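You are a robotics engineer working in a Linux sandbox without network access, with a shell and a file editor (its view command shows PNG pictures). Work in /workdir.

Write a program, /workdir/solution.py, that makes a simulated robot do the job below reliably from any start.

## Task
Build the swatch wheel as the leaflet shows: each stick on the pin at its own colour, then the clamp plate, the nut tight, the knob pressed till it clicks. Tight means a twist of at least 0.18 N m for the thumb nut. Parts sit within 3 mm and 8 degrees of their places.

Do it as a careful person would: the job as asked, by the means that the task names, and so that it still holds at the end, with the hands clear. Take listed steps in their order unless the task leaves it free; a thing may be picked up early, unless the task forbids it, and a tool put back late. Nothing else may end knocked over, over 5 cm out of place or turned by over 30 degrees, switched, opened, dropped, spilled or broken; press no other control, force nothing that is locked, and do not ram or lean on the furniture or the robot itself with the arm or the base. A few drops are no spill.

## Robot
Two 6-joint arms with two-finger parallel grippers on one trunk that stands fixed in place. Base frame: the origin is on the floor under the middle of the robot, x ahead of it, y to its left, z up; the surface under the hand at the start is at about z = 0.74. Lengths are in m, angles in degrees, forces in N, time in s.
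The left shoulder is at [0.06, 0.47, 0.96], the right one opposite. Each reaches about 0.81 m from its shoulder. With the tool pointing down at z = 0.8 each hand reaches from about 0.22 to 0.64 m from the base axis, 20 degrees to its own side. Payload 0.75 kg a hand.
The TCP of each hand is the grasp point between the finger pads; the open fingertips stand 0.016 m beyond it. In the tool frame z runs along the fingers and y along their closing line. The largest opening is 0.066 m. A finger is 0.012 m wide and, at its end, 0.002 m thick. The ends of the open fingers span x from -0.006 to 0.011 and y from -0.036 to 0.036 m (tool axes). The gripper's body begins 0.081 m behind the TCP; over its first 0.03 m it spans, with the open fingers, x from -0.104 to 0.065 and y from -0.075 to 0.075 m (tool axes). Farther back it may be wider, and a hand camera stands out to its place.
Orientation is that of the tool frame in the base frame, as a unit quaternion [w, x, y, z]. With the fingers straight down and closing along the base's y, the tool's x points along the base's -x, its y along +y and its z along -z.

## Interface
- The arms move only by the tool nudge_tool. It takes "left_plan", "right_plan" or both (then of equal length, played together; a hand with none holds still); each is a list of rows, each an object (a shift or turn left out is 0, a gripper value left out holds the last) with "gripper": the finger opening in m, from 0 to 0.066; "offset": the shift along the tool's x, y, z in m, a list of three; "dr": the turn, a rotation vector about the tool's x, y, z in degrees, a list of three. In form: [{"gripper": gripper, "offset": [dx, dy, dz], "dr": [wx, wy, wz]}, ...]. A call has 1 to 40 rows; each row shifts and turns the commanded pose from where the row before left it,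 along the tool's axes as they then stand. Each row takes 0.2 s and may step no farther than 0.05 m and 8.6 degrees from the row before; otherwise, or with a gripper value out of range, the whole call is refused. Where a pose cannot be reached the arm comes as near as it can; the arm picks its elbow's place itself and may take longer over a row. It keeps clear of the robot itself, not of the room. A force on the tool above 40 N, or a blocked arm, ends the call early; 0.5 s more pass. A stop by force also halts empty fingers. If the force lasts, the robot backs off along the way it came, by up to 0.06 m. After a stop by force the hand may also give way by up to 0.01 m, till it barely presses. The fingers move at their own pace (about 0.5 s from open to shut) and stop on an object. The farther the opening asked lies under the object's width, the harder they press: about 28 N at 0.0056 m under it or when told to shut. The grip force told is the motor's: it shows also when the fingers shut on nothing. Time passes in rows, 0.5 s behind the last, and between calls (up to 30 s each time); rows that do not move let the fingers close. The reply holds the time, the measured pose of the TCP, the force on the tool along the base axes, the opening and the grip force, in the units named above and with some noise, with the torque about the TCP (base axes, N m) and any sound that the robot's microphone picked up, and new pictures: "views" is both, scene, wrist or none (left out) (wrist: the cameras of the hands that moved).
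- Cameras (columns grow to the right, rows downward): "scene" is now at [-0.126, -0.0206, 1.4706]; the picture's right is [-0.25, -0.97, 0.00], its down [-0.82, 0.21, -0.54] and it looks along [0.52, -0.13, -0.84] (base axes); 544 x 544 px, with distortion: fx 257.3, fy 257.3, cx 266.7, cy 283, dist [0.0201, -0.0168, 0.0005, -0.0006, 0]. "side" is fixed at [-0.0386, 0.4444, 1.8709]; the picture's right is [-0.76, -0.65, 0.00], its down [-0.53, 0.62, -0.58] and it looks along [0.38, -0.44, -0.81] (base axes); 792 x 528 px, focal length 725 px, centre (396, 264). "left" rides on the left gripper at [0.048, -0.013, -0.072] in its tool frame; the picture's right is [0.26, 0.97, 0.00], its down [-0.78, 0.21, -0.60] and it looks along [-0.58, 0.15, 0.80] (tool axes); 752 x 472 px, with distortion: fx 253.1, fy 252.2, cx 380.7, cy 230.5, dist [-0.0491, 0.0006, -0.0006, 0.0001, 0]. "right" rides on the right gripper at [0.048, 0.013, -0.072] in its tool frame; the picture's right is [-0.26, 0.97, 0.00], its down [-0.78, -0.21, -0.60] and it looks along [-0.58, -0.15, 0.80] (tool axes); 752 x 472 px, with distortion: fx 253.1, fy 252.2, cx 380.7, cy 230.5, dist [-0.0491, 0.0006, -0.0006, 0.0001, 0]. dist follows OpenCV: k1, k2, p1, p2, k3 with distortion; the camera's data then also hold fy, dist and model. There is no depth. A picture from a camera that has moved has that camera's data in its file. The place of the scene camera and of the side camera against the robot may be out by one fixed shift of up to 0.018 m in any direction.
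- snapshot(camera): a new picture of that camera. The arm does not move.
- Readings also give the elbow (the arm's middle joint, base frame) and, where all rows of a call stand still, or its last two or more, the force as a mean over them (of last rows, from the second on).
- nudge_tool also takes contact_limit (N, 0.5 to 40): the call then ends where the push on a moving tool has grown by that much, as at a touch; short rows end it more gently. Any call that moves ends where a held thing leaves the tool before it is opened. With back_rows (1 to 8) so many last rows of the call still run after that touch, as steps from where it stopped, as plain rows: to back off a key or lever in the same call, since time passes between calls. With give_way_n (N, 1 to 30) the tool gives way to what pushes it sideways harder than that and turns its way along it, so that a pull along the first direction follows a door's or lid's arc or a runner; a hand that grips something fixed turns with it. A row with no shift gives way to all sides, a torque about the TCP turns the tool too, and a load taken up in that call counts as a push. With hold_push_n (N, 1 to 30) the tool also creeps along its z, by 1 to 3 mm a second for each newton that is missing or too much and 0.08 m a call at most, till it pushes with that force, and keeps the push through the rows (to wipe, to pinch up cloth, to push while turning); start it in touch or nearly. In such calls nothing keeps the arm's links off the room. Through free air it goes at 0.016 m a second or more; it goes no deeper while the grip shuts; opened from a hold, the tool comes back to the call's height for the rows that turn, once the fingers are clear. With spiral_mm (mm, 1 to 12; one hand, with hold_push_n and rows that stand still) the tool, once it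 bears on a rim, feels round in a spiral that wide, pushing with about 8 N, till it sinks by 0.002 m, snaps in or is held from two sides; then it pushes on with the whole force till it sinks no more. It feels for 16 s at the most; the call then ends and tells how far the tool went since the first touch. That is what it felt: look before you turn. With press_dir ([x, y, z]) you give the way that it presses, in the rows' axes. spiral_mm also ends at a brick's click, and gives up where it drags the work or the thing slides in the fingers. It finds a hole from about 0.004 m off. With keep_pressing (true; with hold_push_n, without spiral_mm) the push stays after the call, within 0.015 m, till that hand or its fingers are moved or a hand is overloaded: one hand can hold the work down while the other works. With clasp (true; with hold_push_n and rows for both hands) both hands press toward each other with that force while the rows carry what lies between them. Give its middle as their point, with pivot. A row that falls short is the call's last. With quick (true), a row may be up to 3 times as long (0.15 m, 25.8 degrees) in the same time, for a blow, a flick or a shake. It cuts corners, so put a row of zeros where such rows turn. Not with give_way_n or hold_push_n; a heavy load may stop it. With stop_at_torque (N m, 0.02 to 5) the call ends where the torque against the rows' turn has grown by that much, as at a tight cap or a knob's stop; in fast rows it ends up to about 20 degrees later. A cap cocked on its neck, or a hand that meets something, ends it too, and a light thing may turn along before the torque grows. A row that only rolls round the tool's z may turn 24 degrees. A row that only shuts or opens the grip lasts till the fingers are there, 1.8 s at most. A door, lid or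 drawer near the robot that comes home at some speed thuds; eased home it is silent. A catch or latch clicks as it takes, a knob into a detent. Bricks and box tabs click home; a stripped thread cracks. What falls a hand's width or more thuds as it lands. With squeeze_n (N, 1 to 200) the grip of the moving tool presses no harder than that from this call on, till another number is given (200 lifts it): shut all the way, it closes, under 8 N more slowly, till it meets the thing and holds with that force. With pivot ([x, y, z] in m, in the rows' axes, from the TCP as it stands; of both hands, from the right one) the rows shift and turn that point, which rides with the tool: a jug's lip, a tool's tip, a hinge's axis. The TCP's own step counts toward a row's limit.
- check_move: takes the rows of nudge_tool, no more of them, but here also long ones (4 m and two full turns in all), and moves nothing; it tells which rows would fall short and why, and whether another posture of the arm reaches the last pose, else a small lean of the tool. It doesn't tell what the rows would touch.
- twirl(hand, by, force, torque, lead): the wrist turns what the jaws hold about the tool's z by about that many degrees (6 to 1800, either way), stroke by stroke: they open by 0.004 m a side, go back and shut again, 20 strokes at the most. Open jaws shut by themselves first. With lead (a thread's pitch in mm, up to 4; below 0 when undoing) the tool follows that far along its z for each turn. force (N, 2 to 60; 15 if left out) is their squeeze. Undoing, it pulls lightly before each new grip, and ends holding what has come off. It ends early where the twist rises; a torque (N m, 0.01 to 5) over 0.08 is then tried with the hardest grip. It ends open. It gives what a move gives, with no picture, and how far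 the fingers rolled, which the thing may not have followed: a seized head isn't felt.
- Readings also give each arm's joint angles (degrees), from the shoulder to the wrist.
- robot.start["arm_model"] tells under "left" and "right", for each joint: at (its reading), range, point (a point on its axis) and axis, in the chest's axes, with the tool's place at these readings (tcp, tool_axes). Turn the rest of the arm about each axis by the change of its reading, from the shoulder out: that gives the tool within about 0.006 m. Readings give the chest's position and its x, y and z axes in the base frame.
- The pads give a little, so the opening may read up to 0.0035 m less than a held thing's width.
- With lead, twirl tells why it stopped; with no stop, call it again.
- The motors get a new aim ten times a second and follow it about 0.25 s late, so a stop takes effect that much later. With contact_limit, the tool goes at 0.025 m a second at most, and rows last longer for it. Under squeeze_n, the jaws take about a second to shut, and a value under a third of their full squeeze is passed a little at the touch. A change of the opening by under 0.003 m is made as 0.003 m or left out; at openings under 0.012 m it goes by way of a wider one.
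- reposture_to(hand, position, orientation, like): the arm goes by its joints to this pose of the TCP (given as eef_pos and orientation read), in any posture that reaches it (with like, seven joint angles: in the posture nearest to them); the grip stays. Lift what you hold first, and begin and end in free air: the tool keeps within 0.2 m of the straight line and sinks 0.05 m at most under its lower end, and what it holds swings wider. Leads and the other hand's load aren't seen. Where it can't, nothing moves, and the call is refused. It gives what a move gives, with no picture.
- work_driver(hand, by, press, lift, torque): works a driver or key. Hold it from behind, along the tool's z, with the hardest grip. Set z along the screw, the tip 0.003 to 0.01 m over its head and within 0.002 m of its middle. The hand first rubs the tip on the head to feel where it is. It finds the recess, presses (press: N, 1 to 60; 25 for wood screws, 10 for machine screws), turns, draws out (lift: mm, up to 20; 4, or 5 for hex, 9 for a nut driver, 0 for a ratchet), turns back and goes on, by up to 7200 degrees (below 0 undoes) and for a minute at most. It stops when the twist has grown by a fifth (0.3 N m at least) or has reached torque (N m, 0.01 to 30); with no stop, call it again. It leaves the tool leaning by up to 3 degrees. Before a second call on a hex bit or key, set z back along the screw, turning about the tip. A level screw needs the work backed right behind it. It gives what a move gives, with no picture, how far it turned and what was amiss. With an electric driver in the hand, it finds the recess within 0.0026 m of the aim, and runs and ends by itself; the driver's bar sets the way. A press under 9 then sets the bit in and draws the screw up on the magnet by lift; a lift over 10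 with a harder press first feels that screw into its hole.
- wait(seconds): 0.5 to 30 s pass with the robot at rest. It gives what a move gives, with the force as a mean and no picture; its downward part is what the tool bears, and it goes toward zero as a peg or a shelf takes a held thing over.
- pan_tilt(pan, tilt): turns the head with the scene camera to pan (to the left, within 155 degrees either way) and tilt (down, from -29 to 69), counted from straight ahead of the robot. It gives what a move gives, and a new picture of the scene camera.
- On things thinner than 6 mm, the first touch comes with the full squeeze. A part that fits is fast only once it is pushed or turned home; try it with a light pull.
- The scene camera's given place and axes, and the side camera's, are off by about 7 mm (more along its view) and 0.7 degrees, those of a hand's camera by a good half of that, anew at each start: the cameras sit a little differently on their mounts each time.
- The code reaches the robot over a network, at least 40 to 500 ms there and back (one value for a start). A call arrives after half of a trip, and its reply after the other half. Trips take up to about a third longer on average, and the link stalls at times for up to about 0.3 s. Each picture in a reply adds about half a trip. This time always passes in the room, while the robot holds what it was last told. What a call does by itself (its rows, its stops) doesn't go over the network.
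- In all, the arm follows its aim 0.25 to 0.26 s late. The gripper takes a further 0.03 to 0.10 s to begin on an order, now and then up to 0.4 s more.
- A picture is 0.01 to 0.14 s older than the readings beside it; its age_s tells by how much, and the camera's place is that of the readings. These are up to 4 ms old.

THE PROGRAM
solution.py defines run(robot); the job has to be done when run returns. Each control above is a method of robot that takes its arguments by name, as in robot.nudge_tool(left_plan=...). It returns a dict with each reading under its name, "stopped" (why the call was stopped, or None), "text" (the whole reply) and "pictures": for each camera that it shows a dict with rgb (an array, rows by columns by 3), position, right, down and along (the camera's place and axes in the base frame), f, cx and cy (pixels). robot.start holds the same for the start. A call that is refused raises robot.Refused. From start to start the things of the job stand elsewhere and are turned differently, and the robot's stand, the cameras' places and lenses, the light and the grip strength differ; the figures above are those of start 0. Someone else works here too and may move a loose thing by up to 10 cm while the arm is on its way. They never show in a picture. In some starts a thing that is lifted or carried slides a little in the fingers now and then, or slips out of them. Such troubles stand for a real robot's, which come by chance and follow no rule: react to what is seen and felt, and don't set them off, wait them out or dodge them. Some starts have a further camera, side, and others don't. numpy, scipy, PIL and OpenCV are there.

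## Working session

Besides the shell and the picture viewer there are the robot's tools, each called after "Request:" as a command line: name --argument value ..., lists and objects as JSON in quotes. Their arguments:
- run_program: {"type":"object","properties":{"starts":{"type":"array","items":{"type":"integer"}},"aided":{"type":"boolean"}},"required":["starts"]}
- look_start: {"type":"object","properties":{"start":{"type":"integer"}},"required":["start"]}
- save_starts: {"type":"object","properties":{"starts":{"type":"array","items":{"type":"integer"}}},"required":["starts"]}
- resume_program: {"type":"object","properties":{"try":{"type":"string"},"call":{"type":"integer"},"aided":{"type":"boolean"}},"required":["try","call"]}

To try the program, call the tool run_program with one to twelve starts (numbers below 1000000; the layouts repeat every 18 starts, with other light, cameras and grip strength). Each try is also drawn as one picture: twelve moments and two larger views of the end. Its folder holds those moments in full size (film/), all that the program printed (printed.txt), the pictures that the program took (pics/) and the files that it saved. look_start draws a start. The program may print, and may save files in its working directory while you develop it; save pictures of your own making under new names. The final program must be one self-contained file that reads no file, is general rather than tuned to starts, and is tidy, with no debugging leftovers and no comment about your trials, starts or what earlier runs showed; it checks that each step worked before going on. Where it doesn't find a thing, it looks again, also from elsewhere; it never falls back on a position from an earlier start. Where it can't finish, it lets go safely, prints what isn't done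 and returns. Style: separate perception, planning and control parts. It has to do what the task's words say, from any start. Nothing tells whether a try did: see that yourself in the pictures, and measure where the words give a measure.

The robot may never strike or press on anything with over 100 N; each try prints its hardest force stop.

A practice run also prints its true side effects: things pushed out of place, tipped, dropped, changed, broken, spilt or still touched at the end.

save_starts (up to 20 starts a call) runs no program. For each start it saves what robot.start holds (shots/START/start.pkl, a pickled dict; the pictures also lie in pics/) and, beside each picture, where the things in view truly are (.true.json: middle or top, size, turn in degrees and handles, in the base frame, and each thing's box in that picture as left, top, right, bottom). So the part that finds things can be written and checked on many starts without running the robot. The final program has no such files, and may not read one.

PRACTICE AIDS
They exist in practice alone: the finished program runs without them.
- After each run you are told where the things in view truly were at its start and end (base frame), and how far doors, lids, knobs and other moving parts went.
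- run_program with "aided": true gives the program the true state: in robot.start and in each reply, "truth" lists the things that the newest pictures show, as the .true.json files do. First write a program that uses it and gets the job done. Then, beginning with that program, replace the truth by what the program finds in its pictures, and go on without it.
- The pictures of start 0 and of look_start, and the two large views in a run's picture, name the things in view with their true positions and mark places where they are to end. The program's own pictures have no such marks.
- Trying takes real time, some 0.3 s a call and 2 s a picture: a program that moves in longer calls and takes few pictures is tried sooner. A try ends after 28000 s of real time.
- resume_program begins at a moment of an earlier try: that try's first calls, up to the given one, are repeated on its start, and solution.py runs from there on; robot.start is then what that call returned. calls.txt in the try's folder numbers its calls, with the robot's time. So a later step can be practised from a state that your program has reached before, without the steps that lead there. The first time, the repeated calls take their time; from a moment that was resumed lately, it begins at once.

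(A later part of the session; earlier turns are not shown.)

```bash
cd /workdir; ls; wc -l src/*; cat src/f_bench.py
```

```text
dev
pics
runs
shots
solution.py
src
src_020
src_021
src_023
src_026
src_027
src_028
src_029
start0
v
  100 src/a_geometry.py
   51 src/b_parts.py
  238 src/c1_view.py
  131 src/c2_wheel.py
  110 src/c3_stick.py
  215 src/c4_round.py
  291 src/d_kinematics.py
  309 src/e_arm.py
  294 src/f_bench.py
  338 src/g_job.py
 2077 total


# ======================================================================================
# Control: finding, taking and moving things
# ======================================================================================

STICKS = [Stick(colour) for colour in COLOURS]
PLATE, NUT, KNOB = Plate(), Nut(), Knob()
PARTS = STICKS + [PLATE, NUT, KNOB]


class Bench:
    """Both arms, and what is known of the things on the table. One arm works while the other is parked."""

    def __init__(self, robot):
        self.robot = robot
        self.arms = [Arm(robot, side) for side in ("left", "right")]
        self.working = None
        self.wheel = flat([0.56, 0.0, HUB_HEIGHT])
        self.wheel_known = False
        self.fitted = []        # the names of the parts on the wheel
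        self.lying = {}         # the poses of the loose parts, as last seen
        self.hints = {}         # where to begin the search for a part that has gone astray

    def other(self, arm):
        return self.arms[1 - self.arms.index(arm)]

    def holder(self, part):
        return next((arm for arm in self.arms if arm.held is part), None)

    def nearer_arm(self, point):
        return min(self.arms, key=lambda arm: norm(point - arm.kin.shoulder))

    def travel(self, arm, target):
        if target is None:
            raise Mishap("a place is out of reach")
        if self.working is self.other(arm):
            self.working.fly(parking(self.working))
        self.working = arm
        arm.fly(target)

    def calibrate(self):
        """Measures each camera's place on its hand and the colour of its light, over the bare table."""
        for arm in sorted(self.arms, key=lambda arm: -arm.sign * arm.pose[1, 3]):
            nominal, mounts = arm.mount, [true_mount(self.robot.start["pictures"][arm.side], arm.mount, arm.gap)]
            arm.open(WIDE_OPEN)
            for y, yaw in ((0.33, 90), (0.4, 120), (0.3, 60)):
                arm.swing(fingers_down([0.33, y * arm.sign, 0.86], yaw * arm.sign))
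                picture = arm.picture()
                mounts.append(true_mount(picture, nominal, arm.gap))
                if mounts[-1] is not None:
                    break
            arm.mount = ([nominal] + [mount for mount in mounts if mount is not None])[-1]
            arm.gain = white_balance(picture, arm.pose @ arm.mount)
            arm.fly(parking(arm))

    # ---- The wheel

    def sight_wheel(self, arm, view):
        """Brings the wheel's pose up to date from a view; tells whether it was seen."""
        if arm.held:
            view = view.behind(*arm.held.solids(arm.pose @ arm.hold))
        fit = find_wheel(view, self.wheel, self.fitted, arm.skew_doubt, self.wheel_known)
        self.wheel_known = fit is not None
        if self.wheel_known:
            self.wheel = arm.level_by(fit)
        return self.wheel_known

    def locate_wheel(self, arm=None):
        """Looks at the wheel with an arm's camera, and searches for it if it is not where it was."""
        for index, spot in enumerate([self.wheel[:3, 3]] + search_spots(self.wheel[:3, 3])):
            spot = np.r_[spot[:2], self.wheel[2, 3]]
            looker = arm if arm and index == 0 else self.nearer_arm(spot)
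            target = viewpoint(looker, spot, 0.21)
            if target is not None:
                self.travel(looker, target)
                self.wheel = flat(spot, heading(self.wheel[:3, 0]))
                if self.sight_wheel(looker, looker.look()):
                    return
        raise Mishap("the wheel is nowhere to be seen")

    def see_wheel(self, arm, view=None):
        """Looks at the wheel from where the arm stands, and else from elsewhere; tells whether it had stayed put."""
        before = self.wheel
        if not self.sight_wheel(arm, view or arm.look()):
            self.locate_wheel(arm)
            return False
        move, rotation = difference(self.wheel, before)
        return norm(move[:2]) < 0.012 and abs(rotation[2]) < 8

    def views_of_wheel(self, arm):
        """Views that show the wheel: from where the arm stands, then from side after side."""
        for swivel in (None, 0, 90, -90):
            if swivel is not None:
                target = viewpoint(arm, self.wheel[:3, 3], 0.19, swivel)
                if target is None:
                    continue
                self.travel(arm, target)
            view = arm.look()
            if self.sight_wheel(arm, view):
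                yield arm.as_now(view)
            elif swivel is not None:
                self.locate_wheel(arm)

    def align_arms(self):
        """Corrects the readings so that both arms see the wheel at one place, and at its true height."""
        sights = []
        for arm in self.arms + self.arms[:1]:
            self.locate_wheel(arm)
            sights.append((self.working, self.working.pose, self.wheel))
        (_, _, first), (one, _, second), (other, _, third) = sights
        if one is other or norm((first - third)[:3, 3]) > 6 * MM:
            raise Mishap("the wheel has moved")
        move, rotation = difference(third, second)
        self.wheel = displaced(second, move / 2, rotation / 2)
        self.wheel[2, 3] = HUB_HEIGHT
        for arm, tool, seen in sights[1:]:
            arm.align(tool, seen, self.wheel)

    def move_wheel(self, goal):
        """Draws or turns the wheel toward a pose; slowly if it carries anything."""
        first = self.nearer_arm(self.wheel[:3, 3])
        for arm in (first, self.other(first)):
            grip, width = wheel_grip(arm, self.wheel, goal, self.fitted)
            if grip is not None and not arm.held:
                break
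        else:
            raise Mishap("the wheel stands out of reach")
        self.travel(arm, grip)
        arm.move(raised(grip, HOVER + 0.005), gap=0.05)
        before = self.wheel
        if not self.see_wheel(arm):
            return
        grip = self.wheel @ inverse(before) @ grip
        arm.move(raised(grip, HOVER), gap=width + 0.024)
        arm.move(grip, step=0.015)
        arm.close()
        if arm.grips(width):
            start, wheel, route = arm.pose, self.wheel, drag_route(arm, self.wheel, goal)
            try:
                arm.move(*route, step=0.004 if self.fitted else 0.013)
                arm.nudge(-0.6 * arm.miss(route[-1]) * [1, 1, 0])
            finally:
                moved = arm.pose @ inverse(start) @ wheel
                self.wheel, self.wheel_known = flat(np.r_[moved[:2, 3], wheel[2, 3]], heading(moved[:3, 0])), False
        arm.open(width + 0.024)
        arm.rise(HOVER + 0.005)
        arm.open(WIDE_OPEN)
        self.see_wheel(arm)

    def present_wheel(self, tasks, wanted=0):
        """Brings the wheel clear of the boards, and as far as may be to where the arms have room for the tasks."""
        for moves in range(8):
            if not self.wheel_known:
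                self.locate_wheel()
            clear = self.fitted or -0.012 < self.wheel[0, 3] - BENCH < 0.04
            room = room_for(tasks, self.wheel) if clear else -1.0
            if room > (wanted if moves < 4 else 0):
                return
            place = bench_place(tasks, self.wheel)
            if clear and (place is None or room_for(tasks, place) < max(room, 0) + 1):
                return
            if place is None:
                place = flat([BENCH, 0, self.wheel[2, 3]], heading(self.wheel[:3, 0]))
            self.move_wheel(drag_goal(self.wheel, place))
        if not clear:
            raise Mishap("the wheel cannot be drawn out")

    # ---- Loose parts

    def is_loose(self, part, t):
        """False for what is drawn on the leaflet behind the work, for the wheel's own sectors, and for the
        sticks on their pins."""
        seats = [self.wheel @ seat(name) for name in self.fitted if name in COLOURS and isinstance(part, Stick)]
        taken = any(norm(s[:2, 3] - t[:2, 3]) < 0.012 and norm(difference(s, t)[1]) < 15 for s in seats)
        inside = norm((t - self.wheel)[:2, 3]) < SECTOR_OUTER and t[2, 3] < HUB_HEIGHT - 0.015
        return not taken and not inside and t[0, 3] < 0.69 and TABLE - 0.025 < t[2, 3] < HUB_HEIGHT + 0.04

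    def sight(self, part, view, near, span):
        """Notes where a loose part lies if a view shows it; tells whether it does."""
        levels = [near[2]] + ([HUB_HEIGHT + 3 * MM] if norm((near - self.wheel[:3, 3])[:2]) < span + 0.06 else [])
        for level in levels:
            fit = part.find(view, np.r_[near[:2], level], span)
            if fit and self.is_loose(part, fit.pose):
                self.lying[part] = fit.pose
                return True
        return False

    def sight_at_seat(self, arm, part, view):
        """The same for a stick that was left at its pin, where it does not stand out from the wheel."""
        there = isinstance(part, Stick) and norm((self.lying[part] - self.wheel @ seat(part.name))[:3, 3]) < 0.02
        seen = there and self.sight_wheel(arm, view) and stick_at_seat(arm.as_now(view), self.wheel, part)
        if seen:
            self.lying[part] = seen[0]
        return bool(seen)

    def locate(self, part):
        """Looks from place after place till the part is found, and notes other parts on the way."""
        first = [self.hints[part]] if part in self.hints else supply_spots(part)
        for swivel in (0, 70):
            for spot in first + search_spots(np.mean(first, 0)):
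                if part in self.lying:
                    return
                arm = self.nearer_arm(spot)
                target = viewpoint(arm, spot, 0.22, swivel * arm.sign)
                if target is None:
                    continue
                self.travel(arm, target)
                view = arm.look()
                for sought in PARTS:
                    if sought not in self.lying and sought.name not in self.fitted and not self.holder(sought):
                        self.sight(sought, view, spot, 0.15)
        if part not in self.lying:
            raise Mishap(f"the {part} is nowhere to be seen")

    def forget(self, part, place):
        self.lying.pop(part, None)
        self.hints[part] = np.r_[place[:2], BOARD]

    def may_be_on_wheel(self, part):
        """Whether a part has left the hand about the wheel, on purpose or by slipping out."""
        gone = part in self.hints and part not in self.lying and not self.holder(part)
        return gone and norm((self.hints[part] - self.wheel[:3, 3])[:2]) < 0.15

    def note_fitted(self, part, fitted):
        self.fitted = [name for name in self.fitted if name != part.name] + [part.name] * fitted
        self.forget(part, self.wheel[:3, 3])

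    def taker(self, part):
        """The arm that is to take a part."""
        self.locate(part)
        first = self.nearer_arm(self.lying[part][:3, 3])
        for arm in (first, self.other(first)):
            if grips_for(arm, part, self.lying[part]):
                return arm
        self.forget(part, self.lying[part][:3, 3])
        raise Mishap(f"the {part} lies out of reach")

    def approach(self, arm, part):
        """Hovers over a part till it is seen where the hand expects it, and gives the grip."""
        for _ in range(4):
            place = self.lying[part][:3, 3]
            grip = grip_for(arm, part, self.lying[part], self.wheel)
            self.travel(arm, grip)
            arm.arrive(raised(grip, HOVER), gap=WIDE_OPEN)
            view = arm.look()
            seen = self.sight_at_seat(arm, part, view)
            if not (seen or self.sight(part, view, place, 0.03) or self.sight(part, view, place, 0.13)):
                break
            anew = grip_for(arm, part, self.lying[part], self.wheel)
            if anew is not None and norm(anew[:3, 3] - grip[:3, 3]) < 0.015 and norm(difference(anew, grip)[1]) < 12:
                return anew
        self.forget(part, place)
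        raise Mishap(f"the {part} is not where it was")

    def take(self, arm, part):
        grip = self.approach(arm, part)
        lying = self.lying[part]
        arm.settle(raised(grip, 0.018), 1.6 * MM, tries=3, gap=part.opening)
        if arm.lower(grip, push=3 * MM) > 2 * MM:
            arm.relax()
        arm.close()
        if not arm.grips(part.width):
            arm.open(part.opening)
            arm.rise(HOVER)
            raise Mishap(f"the fingers missed the {part}")
        arm.held, arm.hold = part, expected_hold(part, arm.pose, lying)
        self.forget(part, lying[:3, 3])
        arm.rise(0.03)
        self.check_hold(arm, arm.look())

    def check_hold(self, arm, view, touched=False):
        """Measures anew how the part sits in the fingers, where it may have slid or tipped."""
        part = arm.held
        if not arm.grips(part.width):
            raise Mishap(f"the {part} has slipped out")
        hold = held_pose(view, part, arm.pose, arm.hold, touched)
        if hold is not None:
            arm.hold = hold

    def set_down(self, arm):
        """Lays what the hand holds on a free spot of the table, close to its arm."""
        part = arm.held
        others = np.array([t[:3, 3] for t in self.lying.values()] + [self.wheel[:3, 3]])
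        spots = [np.array([x, y * arm.sign, TABLE]) for x, y in ((0.37, 0.27), (0.36, 0.36), (0.28, 0.24))]
        spot = max(spots, key=lambda spot: min(norm((others - spot)[:, :2]).min(), 0.08))
        target = roomiest(arm, upright_holds(arm, spot, arm.hold))
        self.travel(arm, target)
        target = raised(target, max(TABLE - apply(target, [TIP_NEAR, TIP_FAR])[:, 2].min(), 0))
        arm.arrive(raised(target, 0.015))
        arm.lower(raised(target, -2 * MM), push=2 * MM)
        self.lying[part] = arm.pose @ arm.hold
        arm.open(part.opening)
        arm.rise(HOVER)
```

```bash
cd /workdir; cat src/g_job.py
```

```text
# ======================================================================================
# The job
# ======================================================================================

class Job(Bench):

    def __init__(self, robot):
        super().__init__(robot)
        self.tight = self.clicked = False

    def task(self, part):
        """The arm that is to fit a part, the part, and how it holds it or could hold it."""
        if arm := self.holder(part):
            return arm, part, [arm.hold]
        arm, lying = self.taker(part), self.lying[part]
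        return arm, part, [expected_hold(part, grip, lying) for grip in grips_for(arm, part, lying)]

    # ---- Threading a part onto its pin or the post

    def bring(self, part):
        """Fetches a part to above the wheel; gives the arm, and the part's pose on its peg's tip as from the wheel."""
        arm, _, _ = task = self.task(part)
        if arm.held is not part:
            self.present_wheel([task])
            self.take(arm, part)
        for _ in range(4):
            tasks = [self.task(part)]
            if room_for(tasks, self.wheel) <= 0 and bench_place(tasks, self.wheel) is None:
                self.set_down(arm)
                raise Mishap(f"the {part} sat badly in the fingers")
            self.present_wheel(tasks)
            self.travel(arm, threading_pose(arm, self.wheel, part, arm.hold))
            view = arm.look()
            self.check_hold(arm, view)
            if self.see_wheel(arm, view) and (t := threading_pose(arm, self.wheel, part, arm.hold)) is not None:
                return arm, inverse(self.wheel) @ t @ arm.hold
        raise Mishap("the wheel does not stay under the hand")

    def over(self, arm, tip, height):
        return raised(self.wheel @ tip, height) @ inverse(arm.hold)

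    def offset(self, arm, tip, touched=False):
        """Where the held part's hole is seen to be from its peg's tip."""
        view = arm.look()
        self.check_hold(arm, view, touched)
        if not self.see_wheel(arm, view):
            raise Mishap("the wheel has moved")
        if arm.room(self.over(arm, tip, 0)) < -2:
            raise Mishap(f"the {arm.held} has tipped in the fingers")
        return (arm.pose @ arm.hold - self.wheel @ tip)[:3, 3]

    def thread_pin(self, arm, tip):
        """Brings a stick's hole over its pin and lowers it, again and again till it is seen to be on."""
        clear = 3.5 * MM
        arm.arrive(self.over(arm, tip, clear), via=[self.over(arm, tip, 0.03)])
        self.offset(arm, tip)
        for aside in SEEKING[:9]:
            hole, goal = arm.hold[:3, 3], displaced(self.over(arm, tip, 0), aside)
            if norm(arm.miss(goal, hole)[:2]) > 0.7 * MM:
                arm.settle(raised(goal, clear), 0.7 * MM, hole)
            arm.lower(raised(goal, -6 * MM), hole)
            offset = self.offset(arm, tip, touched=True)
            if offset[2] < -3.2 * MM and norm(offset[:2]) < 2.5 * MM:
                return
            arm.rise(max(clear - offset[2], 5 * MM))
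            arm.arrive(self.over(arm, tip, clear))
        raise Mishap(f"the {arm.held} does not go onto its pin")

    def thread_post(self, arm, tip):
        """Tries a round part on the post with a light touch, since it tips easily, till it slips on.

        The height at which it seems to touch shows how far the camera misjudges its distance.
        """
        arm.arrive(self.over(arm, tip, 6 * MM), via=[self.over(arm, tip, 0.03)])
        self.offset(arm, tip)
        touch = 0.5 * MM
        for aside in SEEKING:
            ray = (arm.pose @ arm.hold - arm.pose @ arm.mount)[:3, 3]
            hole, goal = arm.hold[:3, 3], displaced(self.over(arm, tip, 0), aside + ray * touch / ray[2])
            arm.settle(raised(goal, 3.5 * MM), 0.6 * MM, hole)
            arm.feel_down(raised(goal, -6 * MM), hole)
            offset = self.offset(arm, tip)
            if offset[2] < -3.3 * MM and norm(offset[:2]) < 2.5 * MM:
                return
            touch = (touch + 2 * np.clip(offset[2], -1.5 * MM, 3 * MM)) / 3
            arm.rise(max(6 * MM, 6 * MM - offset[2]))
        raise Mishap(f"the {arm.held} does not go onto the post")

    def let_go(self, arm):
        self.note_fitted(arm.held, True)
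        arm.open(arm.held.width + 9 * MM)
        arm.rise(0.035)
        arm.open(WIDE_OPEN)

    # ---- Sticks

    def fit_stick(self, stick):
        if self.may_be_on_wheel(stick) and self.inspect_sticks([stick]):
            return
        arm, tip = self.bring(stick)
        self.thread_pin(arm, tip)
        arm.ease_grip()
        arm.lower(self.over(arm, seat(stick.name), -MM), apply(arm.hold, (STICK_GRIP, 0, 0)), push=2 * MM)
        self.let_go(arm)
        if not self.inspect_sticks([stick]):
            raise Mishap(f"the {stick} is not on its pin")

    def inspect_sticks(self, sticks):
        """Looks till it is clear of each stick whether it is down on its pin; the others count as loose again."""
        leads, poses = dict.fromkeys(sticks, 0.0), {}
        for view in self.views_of_wheel(self.working):
            for stick in sticks:
                if abs(leads[stick]) < SURE and (seen := stick_at_seat(view, self.wheel, stick)):
                    poses[stick], leads[stick] = seen[0], leads[stick] + seen[1]
            if min(map(abs, leads.values())) >= SURE:
                break
        for stick, lead in leads.items():
            self.note_fitted(stick, bool(lead > 0))
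            if lead <= 0 and stick in poses:
                self.lying[stick] = poses[stick]
        return min(leads.values()) > 0

    def fit_sticks(self):
        tasks = self.persist(lambda: [self.task(stick) for stick in STICKS])
        self.persist(self.present_wheel, [])
        self.persist(self.align_arms)
        self.persist(self.present_wheel, tasks, 4)
        for _ in range(4):
            for stick in STICKS:
                if stick.name not in self.fitted:
                    self.persist(self.fit_stick, stick)
            if self.persist(self.inspect_sticks, STICKS):
                return
        raise Mishap("the sticks do not stay on their pins")

    # ---- Plate, nut and knob

    def inspect_post(self, part, height):
        """Looks till a round part is seen on the post at about a height; tells whether it is."""
        seen = (height_on_post(view, self.wheel, part, [height]) for view in self.views_of_wheel(self.working))
        return any(found is not None and abs(found - height) < 4 * MM for found in seen)

    def is_on_post(self, part, height):
        """Brings the books up to date on a part that has left the hand, on purpose or by slipping out."""
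        if self.may_be_on_wheel(part):
            self.note_fitted(part, self.inspect_post(part, height))
        return part.name in self.fitted

    def put_on_post(self, part, rest):
        """Slides a part down the post to the height where it rests."""
        if self.is_on_post(part, rest):
            return
        arm, tip = self.bring(part)
        self.thread_post(arm, tip)
        for height in np.arange(rest - MM, POST_HEIGHT - 0.008, 0.011)[::-1]:
            if arm.lower(self.over(arm, tip, height - POST_HEIGHT), arm.hold[:3, 3], push=3 * MM) > 3 * MM:
                break
        self.let_go(arm)
        if not self.is_on_post(part, rest):
            raise Mishap(f"the {part} is not down on the post")

    def upright_arm(self):
        """The arm for work on the post with the fingers straight down, and the wheel within its reach."""
        arm = max(self.arms, key=lambda arm: (room_to_thread(arm, self.wheel, NUT, NUT_HOLD) > 0, arm is self.working))
        self.present_wheel([(arm, NUT, [NUT_HOLD])])
        return arm

    def reach_for_nut(self):
        """Brings an open hand straight down about the nut."""
        arm = self.upright_arm()
        self.travel(arm, turning_grip(arm, self.wheel, NUT_START))
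        arm.arrive(raised(turning_grip(arm, self.wheel, NUT_START), 0.035), gap=WIDE_OPEN)
        view = arm.look()
        if not self.see_wheel(arm, view):
            raise Mishap("the wheel has moved")
        height = height_on_post(arm.as_now(view), self.wheel, NUT, (NUT_START, NUT_SEAT)) or NUT_START
        grip = turning_grip(arm, self.wheel, np.clip(height, NUT_SEAT, NUT_START))
        arm.settle(raised(grip, 0.016), 1.1 * MM, tries=4, gap=NUT.width + 0.012)
        arm.lower(grip, push=3 * MM)
        return arm

    @staticmethod
    def turn_nut(arm, angle, **options):
        went = arm.roll(angle, **options)
        if not arm.grips(NUT.width):
            raise Mishap("the fingers have lost the nut")
        return went

    @staticmethod
    def grip_nut(arm):
        """Winds the open hand back and takes a fresh grip; gives the twist that the wrist's own friction shows."""
        if arm.squeeze > 5:
            arm.open(NUT.width + 0.01)
        if arm.q[5] > 10 - STROKE / 2:
            arm.roll(-STROKE / 2 - arm.q[5])
        friction = np.clip(abs(arm.twist), 0.05, 0.09)
        arm.close()
        if not arm.grips(NUT.width):
            raise Mishap("the fingers have missed the nut")
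        return friction

    def run_nut_down(self, arm):
        """Turns the nut briskly, stroke by stroke, till it meets the plate."""
        friction = self.grip_nut(arm)
        for _ in range(20):
            if self.turn_nut(arm, STROKE / 2 - arm.q[5], stop_at_torque=0.1):
                friction = self.grip_nut(arm)
                continue
            for _ in range(2):
                self.turn_nut(arm, 4)
                if arm.twist > friction + TIGHT / 2:
                    return friction
        raise Mishap("the nut does not come down")

    def draw_nut_tight(self, arm, friction):
        """Turns on by small steps till the twist is well over the one asked for; bears down to keep the wheel still.

        The twist reads noisily, so the fewer readings vouch for it, the higher their mean has to be.
        """
        lowest = arm.pose[2, 3] - 4 * MM
        for force, share in ((3, 1.0), (4.5, 0.95), (6, 0.9)):
            arm.bear_down(force)
            twists, tight = [0.0], False
            while not tight and len(twists) < 18 and arm.q[5] < STROKE / 2 + 15 and arm.pose[2, 3] > lowest:
                self.turn_nut(arm, 4)
                twists.append(arm.twist - friction)
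                tight = any(sum(twists[-count:]) / count > share * margin * TIGHT
                            for count, margin in ((2, 1.7), (3, 1.4), (5, 1.25)))
            arm.relax()
            if tight:
                return
            if arm.pose[2, 3] <= lowest:
                raise Mishap("the fingers have slid down the nut")
            friction = self.grip_nut(arm)
        raise Mishap("the nut does not get tight")

    def tighten_nut(self):
        arm = self.reach_for_nut()
        self.draw_nut_tight(arm, self.run_nut_down(arm))
        arm.open(NUT.width + 0.01)
        arm.rise(0.04)
        arm.open(WIDE_OPEN)
        if not self.inspect_post(NUT, NUT_SEAT + MM):
            raise Mishap("the nut is stiff, but not down on the plate")
        self.tight = True

    def press_with_fingertips(self):
        arm = self.upright_arm()
        self.travel(arm, pressing_pose(arm, self.wheel))
        arm.arrive(raised(pressing_pose(arm, self.wheel), 0.025), gap=WIDE_OPEN)
        if not self.see_wheel(arm):
            raise Mishap("the wheel has moved")
        arm.close()
        arm.settle(raised(pressing_pose(arm, self.wheel), 8 * MM), MM)
        arm.lower(raised(pressing_pose(arm, self.wheel), 2 * MM), push=MM)
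        arm.press(-PAD[:3, 3], 33, shove=0.02)
        arm.rise(0.025)
        arm.open(WIDE_OPEN)

    def fit_knob(self):
        """Sets the knob on lightly, as the pads would slide under a hard push; the fingertips press it home."""
        if not self.is_on_post(KNOB, KNOB_SEAT + MM):
            arm, tip = self.bring(KNOB)
            for each in self.arms:
                each.heard_click = False
            self.thread_post(arm, tip)
            arm.press(arm.hold[:3, 3], 9)
            self.let_go(arm)
            if not self.is_on_post(KNOB, KNOB_SEAT + MM):
                raise Mishap("the knob is not on the post")
        if not any(arm.heard_click for arm in self.arms):
            self.press_with_fingertips()
        self.clicked = any(arm.heard_click for arm in self.arms)
        if not self.clicked:
            raise Mishap("the knob has not clicked")

    # ---- The whole

    def recover(self):
        """After a mishap: notes what has slipped out, and draws the working hand clear."""
        arm = self.working
        if arm is None:
            return
        if arm.held and not arm.grips(arm.held.width):
            self.forget(arm.held, arm.pose[:3, 3])
            arm.held = None
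        if not arm.held and arm.gap > 2 * MM:
            arm.open(float(np.clip(arm.gap + 8 * MM, 0.02, WIDE_OPEN)))
        if arm.pose[2, 3] < TRAVEL_HEIGHT - 0.02:
            arm.rise(0.03)

    def persist(self, step, *arguments, tries=6):
        for left in reversed(range(tries)):
            try:
                return step(*arguments)
            except Mishap as mishap:
                if not left:
                    raise
                print(f"Trying again: {mishap}")
            with suppress(Mishap):
                self.recover()

    def build(self):
        self.persist(self.calibrate)
        self.persist(self.locate_wheel)
        self.fit_sticks()
        self.persist(self.put_on_post, PLATE, PLATE_SEAT)
        self.persist(self.put_on_post, NUT, NUT_START)
        self.persist(self.tighten_nut, tries=4)
        self.persist(self.fit_knob)

    def clear_hands(self):
        """Lays down what is still held, and parks both arms."""
        with suppress(Mishap):
            self.recover()
        for arm in self.arms:
            if arm.held:
                with suppress(Mishap):
                    self.persist(lambda: arm.held and self.set_down(arm), tries=3)
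        if self.working:
            with suppress(Mishap):
                self.persist(self.working.fly, parking(self.working), tries=3)

    def undone(self):
        missing = [f"the {part} is not fitted" for part in PARTS if part.name not in self.fitted]
        return missing + ["the nut is not tight"] * (not self.tight) + ["the knob has not clicked"] * (not self.clicked)


def run(robot):
    job = Job(robot)
    try:
        job.build()
    except Mishap as mishap:
        print(f"Stopping: {mishap}")
    job.clear_hands()
    print("Not done: " + "; ".join(job.undone()) if job.undone() else "The swatch wheel is built.")
```

```bash
cd /workdir; cat src/e_arm.py
```

```text
# ======================================================================================
# Control: one arm with its hand and camera
# ======================================================================================

class Mishap(Exception):
    """A step went wrong in a way that another attempt may mend."""


class Refusal(Mishap):
    """The robot did not take a call, and nothing moved."""


class Arm:
    """Moves are given as true tool poses.

    The joints stick within a dead band, so each command leads its goal by what the joints
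    trail in that direction. The readings are off by some millimetres and turned by a few
    degrees; that offset and that skew are measured from what the camera sees.
    """

    TRAIL = np.array([[-0.1, -2.6, -0.7, -0.2, -0.2, -0.25], [0.1, -0.45, 0.0, 0.25, 0.15, 0.25]])
    DRIFT = np.array([0.15, 0.9, 0.4, 0.3, 0.3, 0.3])
    RUN_UP = np.array([0.6, 0.9, 1.3, 0.9, -1.6, 1.2])
    GIVE = np.array([0, 0.22, 0.1, 0, 0, 0])        # for each newton that the hand presses down

    def __init__(self, robot, side):
        self.robot, self.side, self.sign = robot, side, 1 if side == "left" else -1
        self.held, self.hold, self.heard_click = None, None, False
        self.kin = Kinematics(robot.start, side)
        self.offset, self.skew, self.levelled_at = np.zeros(3), np.zeros(3), None
        self.gain, self.trail = 1.0, self.TRAIL.copy()
        self._read(robot.start)
        self.aim = self.reading
        self.mount = inverse(self.reading) @ camera_pose(robot.start["pictures"][side])

    # ---- Readings

    def _read(self, reply):
        self.reading = quaternion_pose(reply[self.side + "_eef_pos"], reply[self.side + "_orientation"])
        angles = np.array(reply[self.side + "_joint angles"])[self.kin.JOINTS]
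        q = self.kin.solve(self.reading, angles)
        self.q = q if q is not None and np.abs(q - angles).max() < 3 else angles
        self.gap = reply[self.side + "_finger_gap"]
        self.squeeze = reply[self.side + "_grasp_force"]
        self.push = -np.dot(reply[self.side + "_force"], self.reading[:3, 2])
        self.twist = -np.dot(reply[self.side + "_ft_torque"], self.reading[:3, 2])

    def _skew_at(self, position):
        return rot([0, 0, self.kin.bearing(position)]) @ self.skew

    @property
    def pose(self):
        return displaced(self.reading, self.offset, self._skew_at(self.reading[:3, 3]))

    def as_read(self, t):
        return displaced(t, -self.offset, -self._skew_at(t[:3, 3] - self.offset))

    @property
    def skew_doubt(self):
        """The skew holds only about the posture in which it was measured."""
        change = np.inf if self.levelled_at is None else norm((self.q - self.levelled_at)[1:5])
        return min(0.2 + (change / 35) ** 2, 5.0)

    def level_by(self, fit):
        """Corrects the skew by a thing that is known to stand level, and gives that thing's pose anew."""
        in_tool = inverse(self.pose) @ fit.pose
        self.skew += rot([0, 0, -self.kin.bearing(self.reading[:3, 3])]) @ rotvec(righting(fit.pose[:3, 2]))
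        if fit.count >= 120 and fit.support > 0.7:
            self.levelled_at = self.q
        t = self.pose @ in_tool
        return flat(t[:3, 3], heading(t[:3, 0]))

    def align(self, tool, seen, true):
        """Corrects the readings by a thing that was seen from a tool pose, and whose true pose is given."""
        yaw = UP * difference(true, seen)[1]
        self.skew += yaw
        self.offset += true[:3, 3] - apply(displaced(tool, 0, yaw) @ inverse(tool), seen[:3, 3])

    def room(self, t):
        return self.kin.room(self.as_read(t))

    def call(self, name, **arguments):
        try:
            reply = getattr(self.robot, name)(**arguments)
        except self.robot.Refused as refusal:
            raise Refusal(f"{name} was refused: {refusal}") from None
        if self.side + "_eef_pos" in reply:
            self._read(reply)
        if reply["stopped"] or "out of reach" in reply["text"]:
            self.aim = self.reading
        self.heard_click |= any(sound in str(reply.get("heard")) for sound in ("snap", "click"))
        return reply

    def picture(self):
        return self.call("snapshot", camera=self.side)["pictures"][self.side]

    def look(self):
        t = self.pose
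        view = View(self.picture(), t @ self.mount, self.gain)
        return view.behind(*(apply(t, solid) for solid in finger_solids(self.gap)))

    def as_now(self, view):
        """The latest view, placed by the skew as it has been corrected since."""
        return view.placed(self.pose @ self.mount)

    # ---- Moves

    def _joints_for(self, t):
        """The posture for a pose; a joint that would go a little beyond its stop stays there."""
        q = self.kin.posture(self.as_read(t))
        if q is None or norm(q - np.clip(q, *self.kin.range.T)) > 3:
            raise Mishap("a place is out of reach")
        return np.clip(q, *self.kin.range.T)

    def _line(self, start, end, step):
        """Postures that take the tool straight from one posture to another."""
        a, b = self.kin.forward(start), self.kin.forward(end)
        rolled = self.kin.forward(np.r_[end[:5], start[5]])
        swing = abs(end[5] - start[5]) + norm(difference(rolled, a)[1])
        count = int(np.ceil(max(norm(b[:3, 3] - a[:3, 3]) / step, swing / 8.0, 1)))
        path = []
        for share in np.arange(1, count) / count:
            q = start + share * (end - start)
            straight = self.kin.solve(pose(self.kin.forward(q)[:3, :3], a[:3, 3] + share * (b - a)[:3, 3]), q)
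            path.append(q if straight is None else straight)
        return path + [end]

    def _rows(self, commands):
        rows = []
        for command in commands:
            move, rotation = difference(command, self.aim)
            count = int(np.ceil(max(norm(move) / 0.049, norm(rotation) / 8.5, 1)))
            for _ in range(count):
                before, self.aim = self.aim, displaced(self.aim, move / count, rotation / count)
                step = inverse(before) @ self.aim
                rows.append({"offset": step[:3, 3].tolist(), "dr": rotvec(step).tolist()})
        return rows

    def send(self, rows, **options):
        for first in range(0, len(rows), 40):
            reply = self.call("nudge_tool", **{self.side + "_plan": rows[first:first + 40]}, **options)
            if reply["stopped"]:
                raise Mishap(reply["stopped"])
        return reply

    def _drive(self, path, gap=None):
        """Runs through postures; where a joint turns about, its slack is taken up first."""
        q, commands = self.q, []
        commanded = self.kin.solve(self.aim, q)
        lead = self.trail.mean(0) if commanded is None else commanded - q
        for goal in path:
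            step = goal - q
            needed = np.where(np.abs(step) > 0.03, np.where(step > 0, self.trail[1], self.trail[0]), lead)
            if not commands and np.abs(needed - lead).max() > 0.5:
                commands.append(q + lead + 0.85 * (needed - lead))
            q, lead = goal, needed
            commands.append(q + lead)
        limits = self.kin.range + [0.05, -0.05]
        rows = self._rows([self.kin.forward(np.clip(c, limits[:, 0], limits[:, 1])) for c in commands])
        if gap is not None:
            rows[0]["gripper"] = gap
        return self.send(rows + [{}])

    def _path(self, targets, step):
        path = [self.q]
        for target in targets:
            path += self._line(path[-1], self._joints_for(target), step)
        return path[1:]

    def move(self, *targets, step=0.04, gap=None):
        """Goes straight from target to target."""
        return self._drive(self._path(targets, step), gap)

    def nudge(self, move, step=0.004, **options):
        """Shifts the command as it stands, so that the joints stay loaded as they are."""
        count = int(np.ceil(norm(move) / step))
        return self.send(self._rows([displaced(self.aim, move * k / count) for k in range(1, count + 1)]) + [{}],
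                         **options)

    def lower(self, target, point=(0, 0, 0), push=5 * MM):
        """Comes down the last of the way in steps, and tells how far short it stayed; push limits the pressing."""
        allowed = self.miss(target, point)[2] + push
        for share in (0.7, 1.0, 1.0):
            height = self.miss(target, point)[2]
            step = min(max(share * height, height - 3 * MM), allowed)
            if height < MM or step < 0.5 * MM:
                break
            self.nudge(-UP * step)
            allowed -= step
        return self.miss(target, point)[2]

    def feel_down(self, target, point):
        """Comes down in short steps to a height, or till it touches lightly."""
        free, height = max(self.push, 2.5), self.miss(target, point)[2]
        for _ in range(10):
            self.nudge(-UP * 1.8 * MM)
            before, height = height, self.miss(target, point)[2]
            if height < 0.5 * MM or (before - height < MM and self.push > free + 2.5):
                break

    def relax(self):
        """Takes the command back to where the arm is, so that it barely presses."""
        self.send(self._rows([self.kin.forward(self.q + self.trail.mean(0))]) + [{}])

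    def bear_down(self, force):
        """Presses down by the shoulder and the elbow alone, since the other joints would push sideways."""
        lead = np.where(self.GIVE, self.trail[1] + force * self.GIVE, self.trail.mean(0))
        self.send(self._rows([self.kin.forward(self.q + lead)]) + [{}])

    def press(self, point, most, shove=0.0):
        """Pushes a point of the tool down harder step by step, till a click is heard or a force is reached.

        If it has not clicked by then, a shove follows; the stop on force is its normal end.
        """
        start = self.pose
        with suppress(Mishap):
            for _ in range(14):
                if self.heard_click or self.push > most:
                    break
                self.nudge(-UP * 4 * MM - 0.5 * self.miss(start, point) * [1, 1, 0], step=0.005)
            if shove and not self.heard_click:
                self.nudge(-UP * shove, step=shove / 2)
        self.relax()

    def roll(self, angle, **options):
        """Turns the wrist alone, clockwise as seen from above; tells whether it went all the way."""
        aim, start, count = self.aim, self.q[5], int(np.ceil(max(abs(angle), 1) / 24))
        self.aim = aim @ turn(z=angle)
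        rows = [{"dr": [0, 0, angle / count]}] * count + [{}]
        stopped = self.call("nudge_tool", **{self.side + "_plan": rows}, **options)["stopped"]
        if stopped:
            self.send(self._rows([aim @ turn(z=self.q[5] - start)]))
        return not stopped

    def rise(self, height):
        self.move(raised(self.pose, height), step=0.015)

    def fly(self, target):
        """Goes up to the travel height, and over to above the target."""
        move, rotation = difference(target, self.pose)
        if norm(move[:2]) < 0.025 and norm(rotation) < 12 and self.pose[2, 3] > target[2, 3] - 0.01:
            return
        if self.pose[2, 3] < TRAVEL_HEIGHT - 0.01:
            self.move(raised(self.pose, min(0.03, TRAVEL_HEIGHT - self.pose[2, 3])), overhead(self, self.pose))
        self.swing(overhead(self, target))

    def swing(self, target):
        """Goes by the joints through free air; this also makes the commanded pose known exactly."""
        q = self._joints_for(target)
        command = self.kin.forward(q + self.trail[(q > self.q).astype(int), np.arange(6)])
        x, y, z, w = Rotation.from_matrix(command[:3, :3]).as_quat()
        try:
            reply = self.call("reposture_to", hand=self.side, position=command[:3, 3].tolist(),
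                              orientation=[w, x, y, z], like=np.insert(q, 2, 0.0).tolist())
        except Refusal:
            self.move(target)
            return
        if reply["stopped"]:
            raise Mishap(reply["stopped"])
        self.aim = command

    def arrive(self, target, via=(), gap=None, step=0.04):
        """Comes to a pose with each joint from its own fixed side, which makes the end repeatable."""
        goal = self._joints_for(target)
        start = goal - self.RUN_UP
        start[5] = np.clip(start[5], *self.kin.range[5])
        path = self._path(via, step)
        path += self._line(path[-1] if path else self.q, start - 0.2 * self.RUN_UP * [1, 1, 1, 1, 1, 0], step)
        self._drive(path + [start, start + 0.4 * self.RUN_UP, start + 0.75 * self.RUN_UP, goal], gap)
        used = (self.RUN_UP > 0).astype(int), np.arange(6)
        change = self.trail[used] - self.TRAIL[used] + 0.3 * np.clip(goal - self.q, -0.6, 0.6)
        self.trail[used] = self.TRAIL[used] + np.clip(change, -self.DRIFT, self.DRIFT)

    def miss(self, target, point=(0, 0, 0)):
        """How far a point of the tool is from where it would be at the target."""
        return apply(self.pose, point) - apply(target, point)

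    def settle(self, target, within, point=(0, 0, 0), tries=5, **options):
        """Arrives again and again, till a point of the tool is that near its place sideways."""
        for _ in range(tries):
            self.arrive(target, **options)
            options = {}
            miss = self.miss(target, point)
            if norm(miss[:2]) < within and abs(miss[2]) < within + MM:
                break

    # ---- Fingers

    def open(self, gap):
        self.held = None
        for _ in range(4):
            self.send([{"gripper": gap}])
            if abs(self.gap - gap) < 2 * MM:
                return
        raise Mishap("the fingers do not open")

    def close(self):
        self.send([{"gripper": 0.0}], squeeze_n=200)
        for _ in range(3):
            if self.squeeze < 10:
                self.send([{}])

    def ease_grip(self):
        self.send([{}], squeeze_n=5)

    def grips(self, width):
        return -max(4.5 * MM, width / 4.5) < self.gap - width < 2.5 * MM and self.squeeze > 10
```

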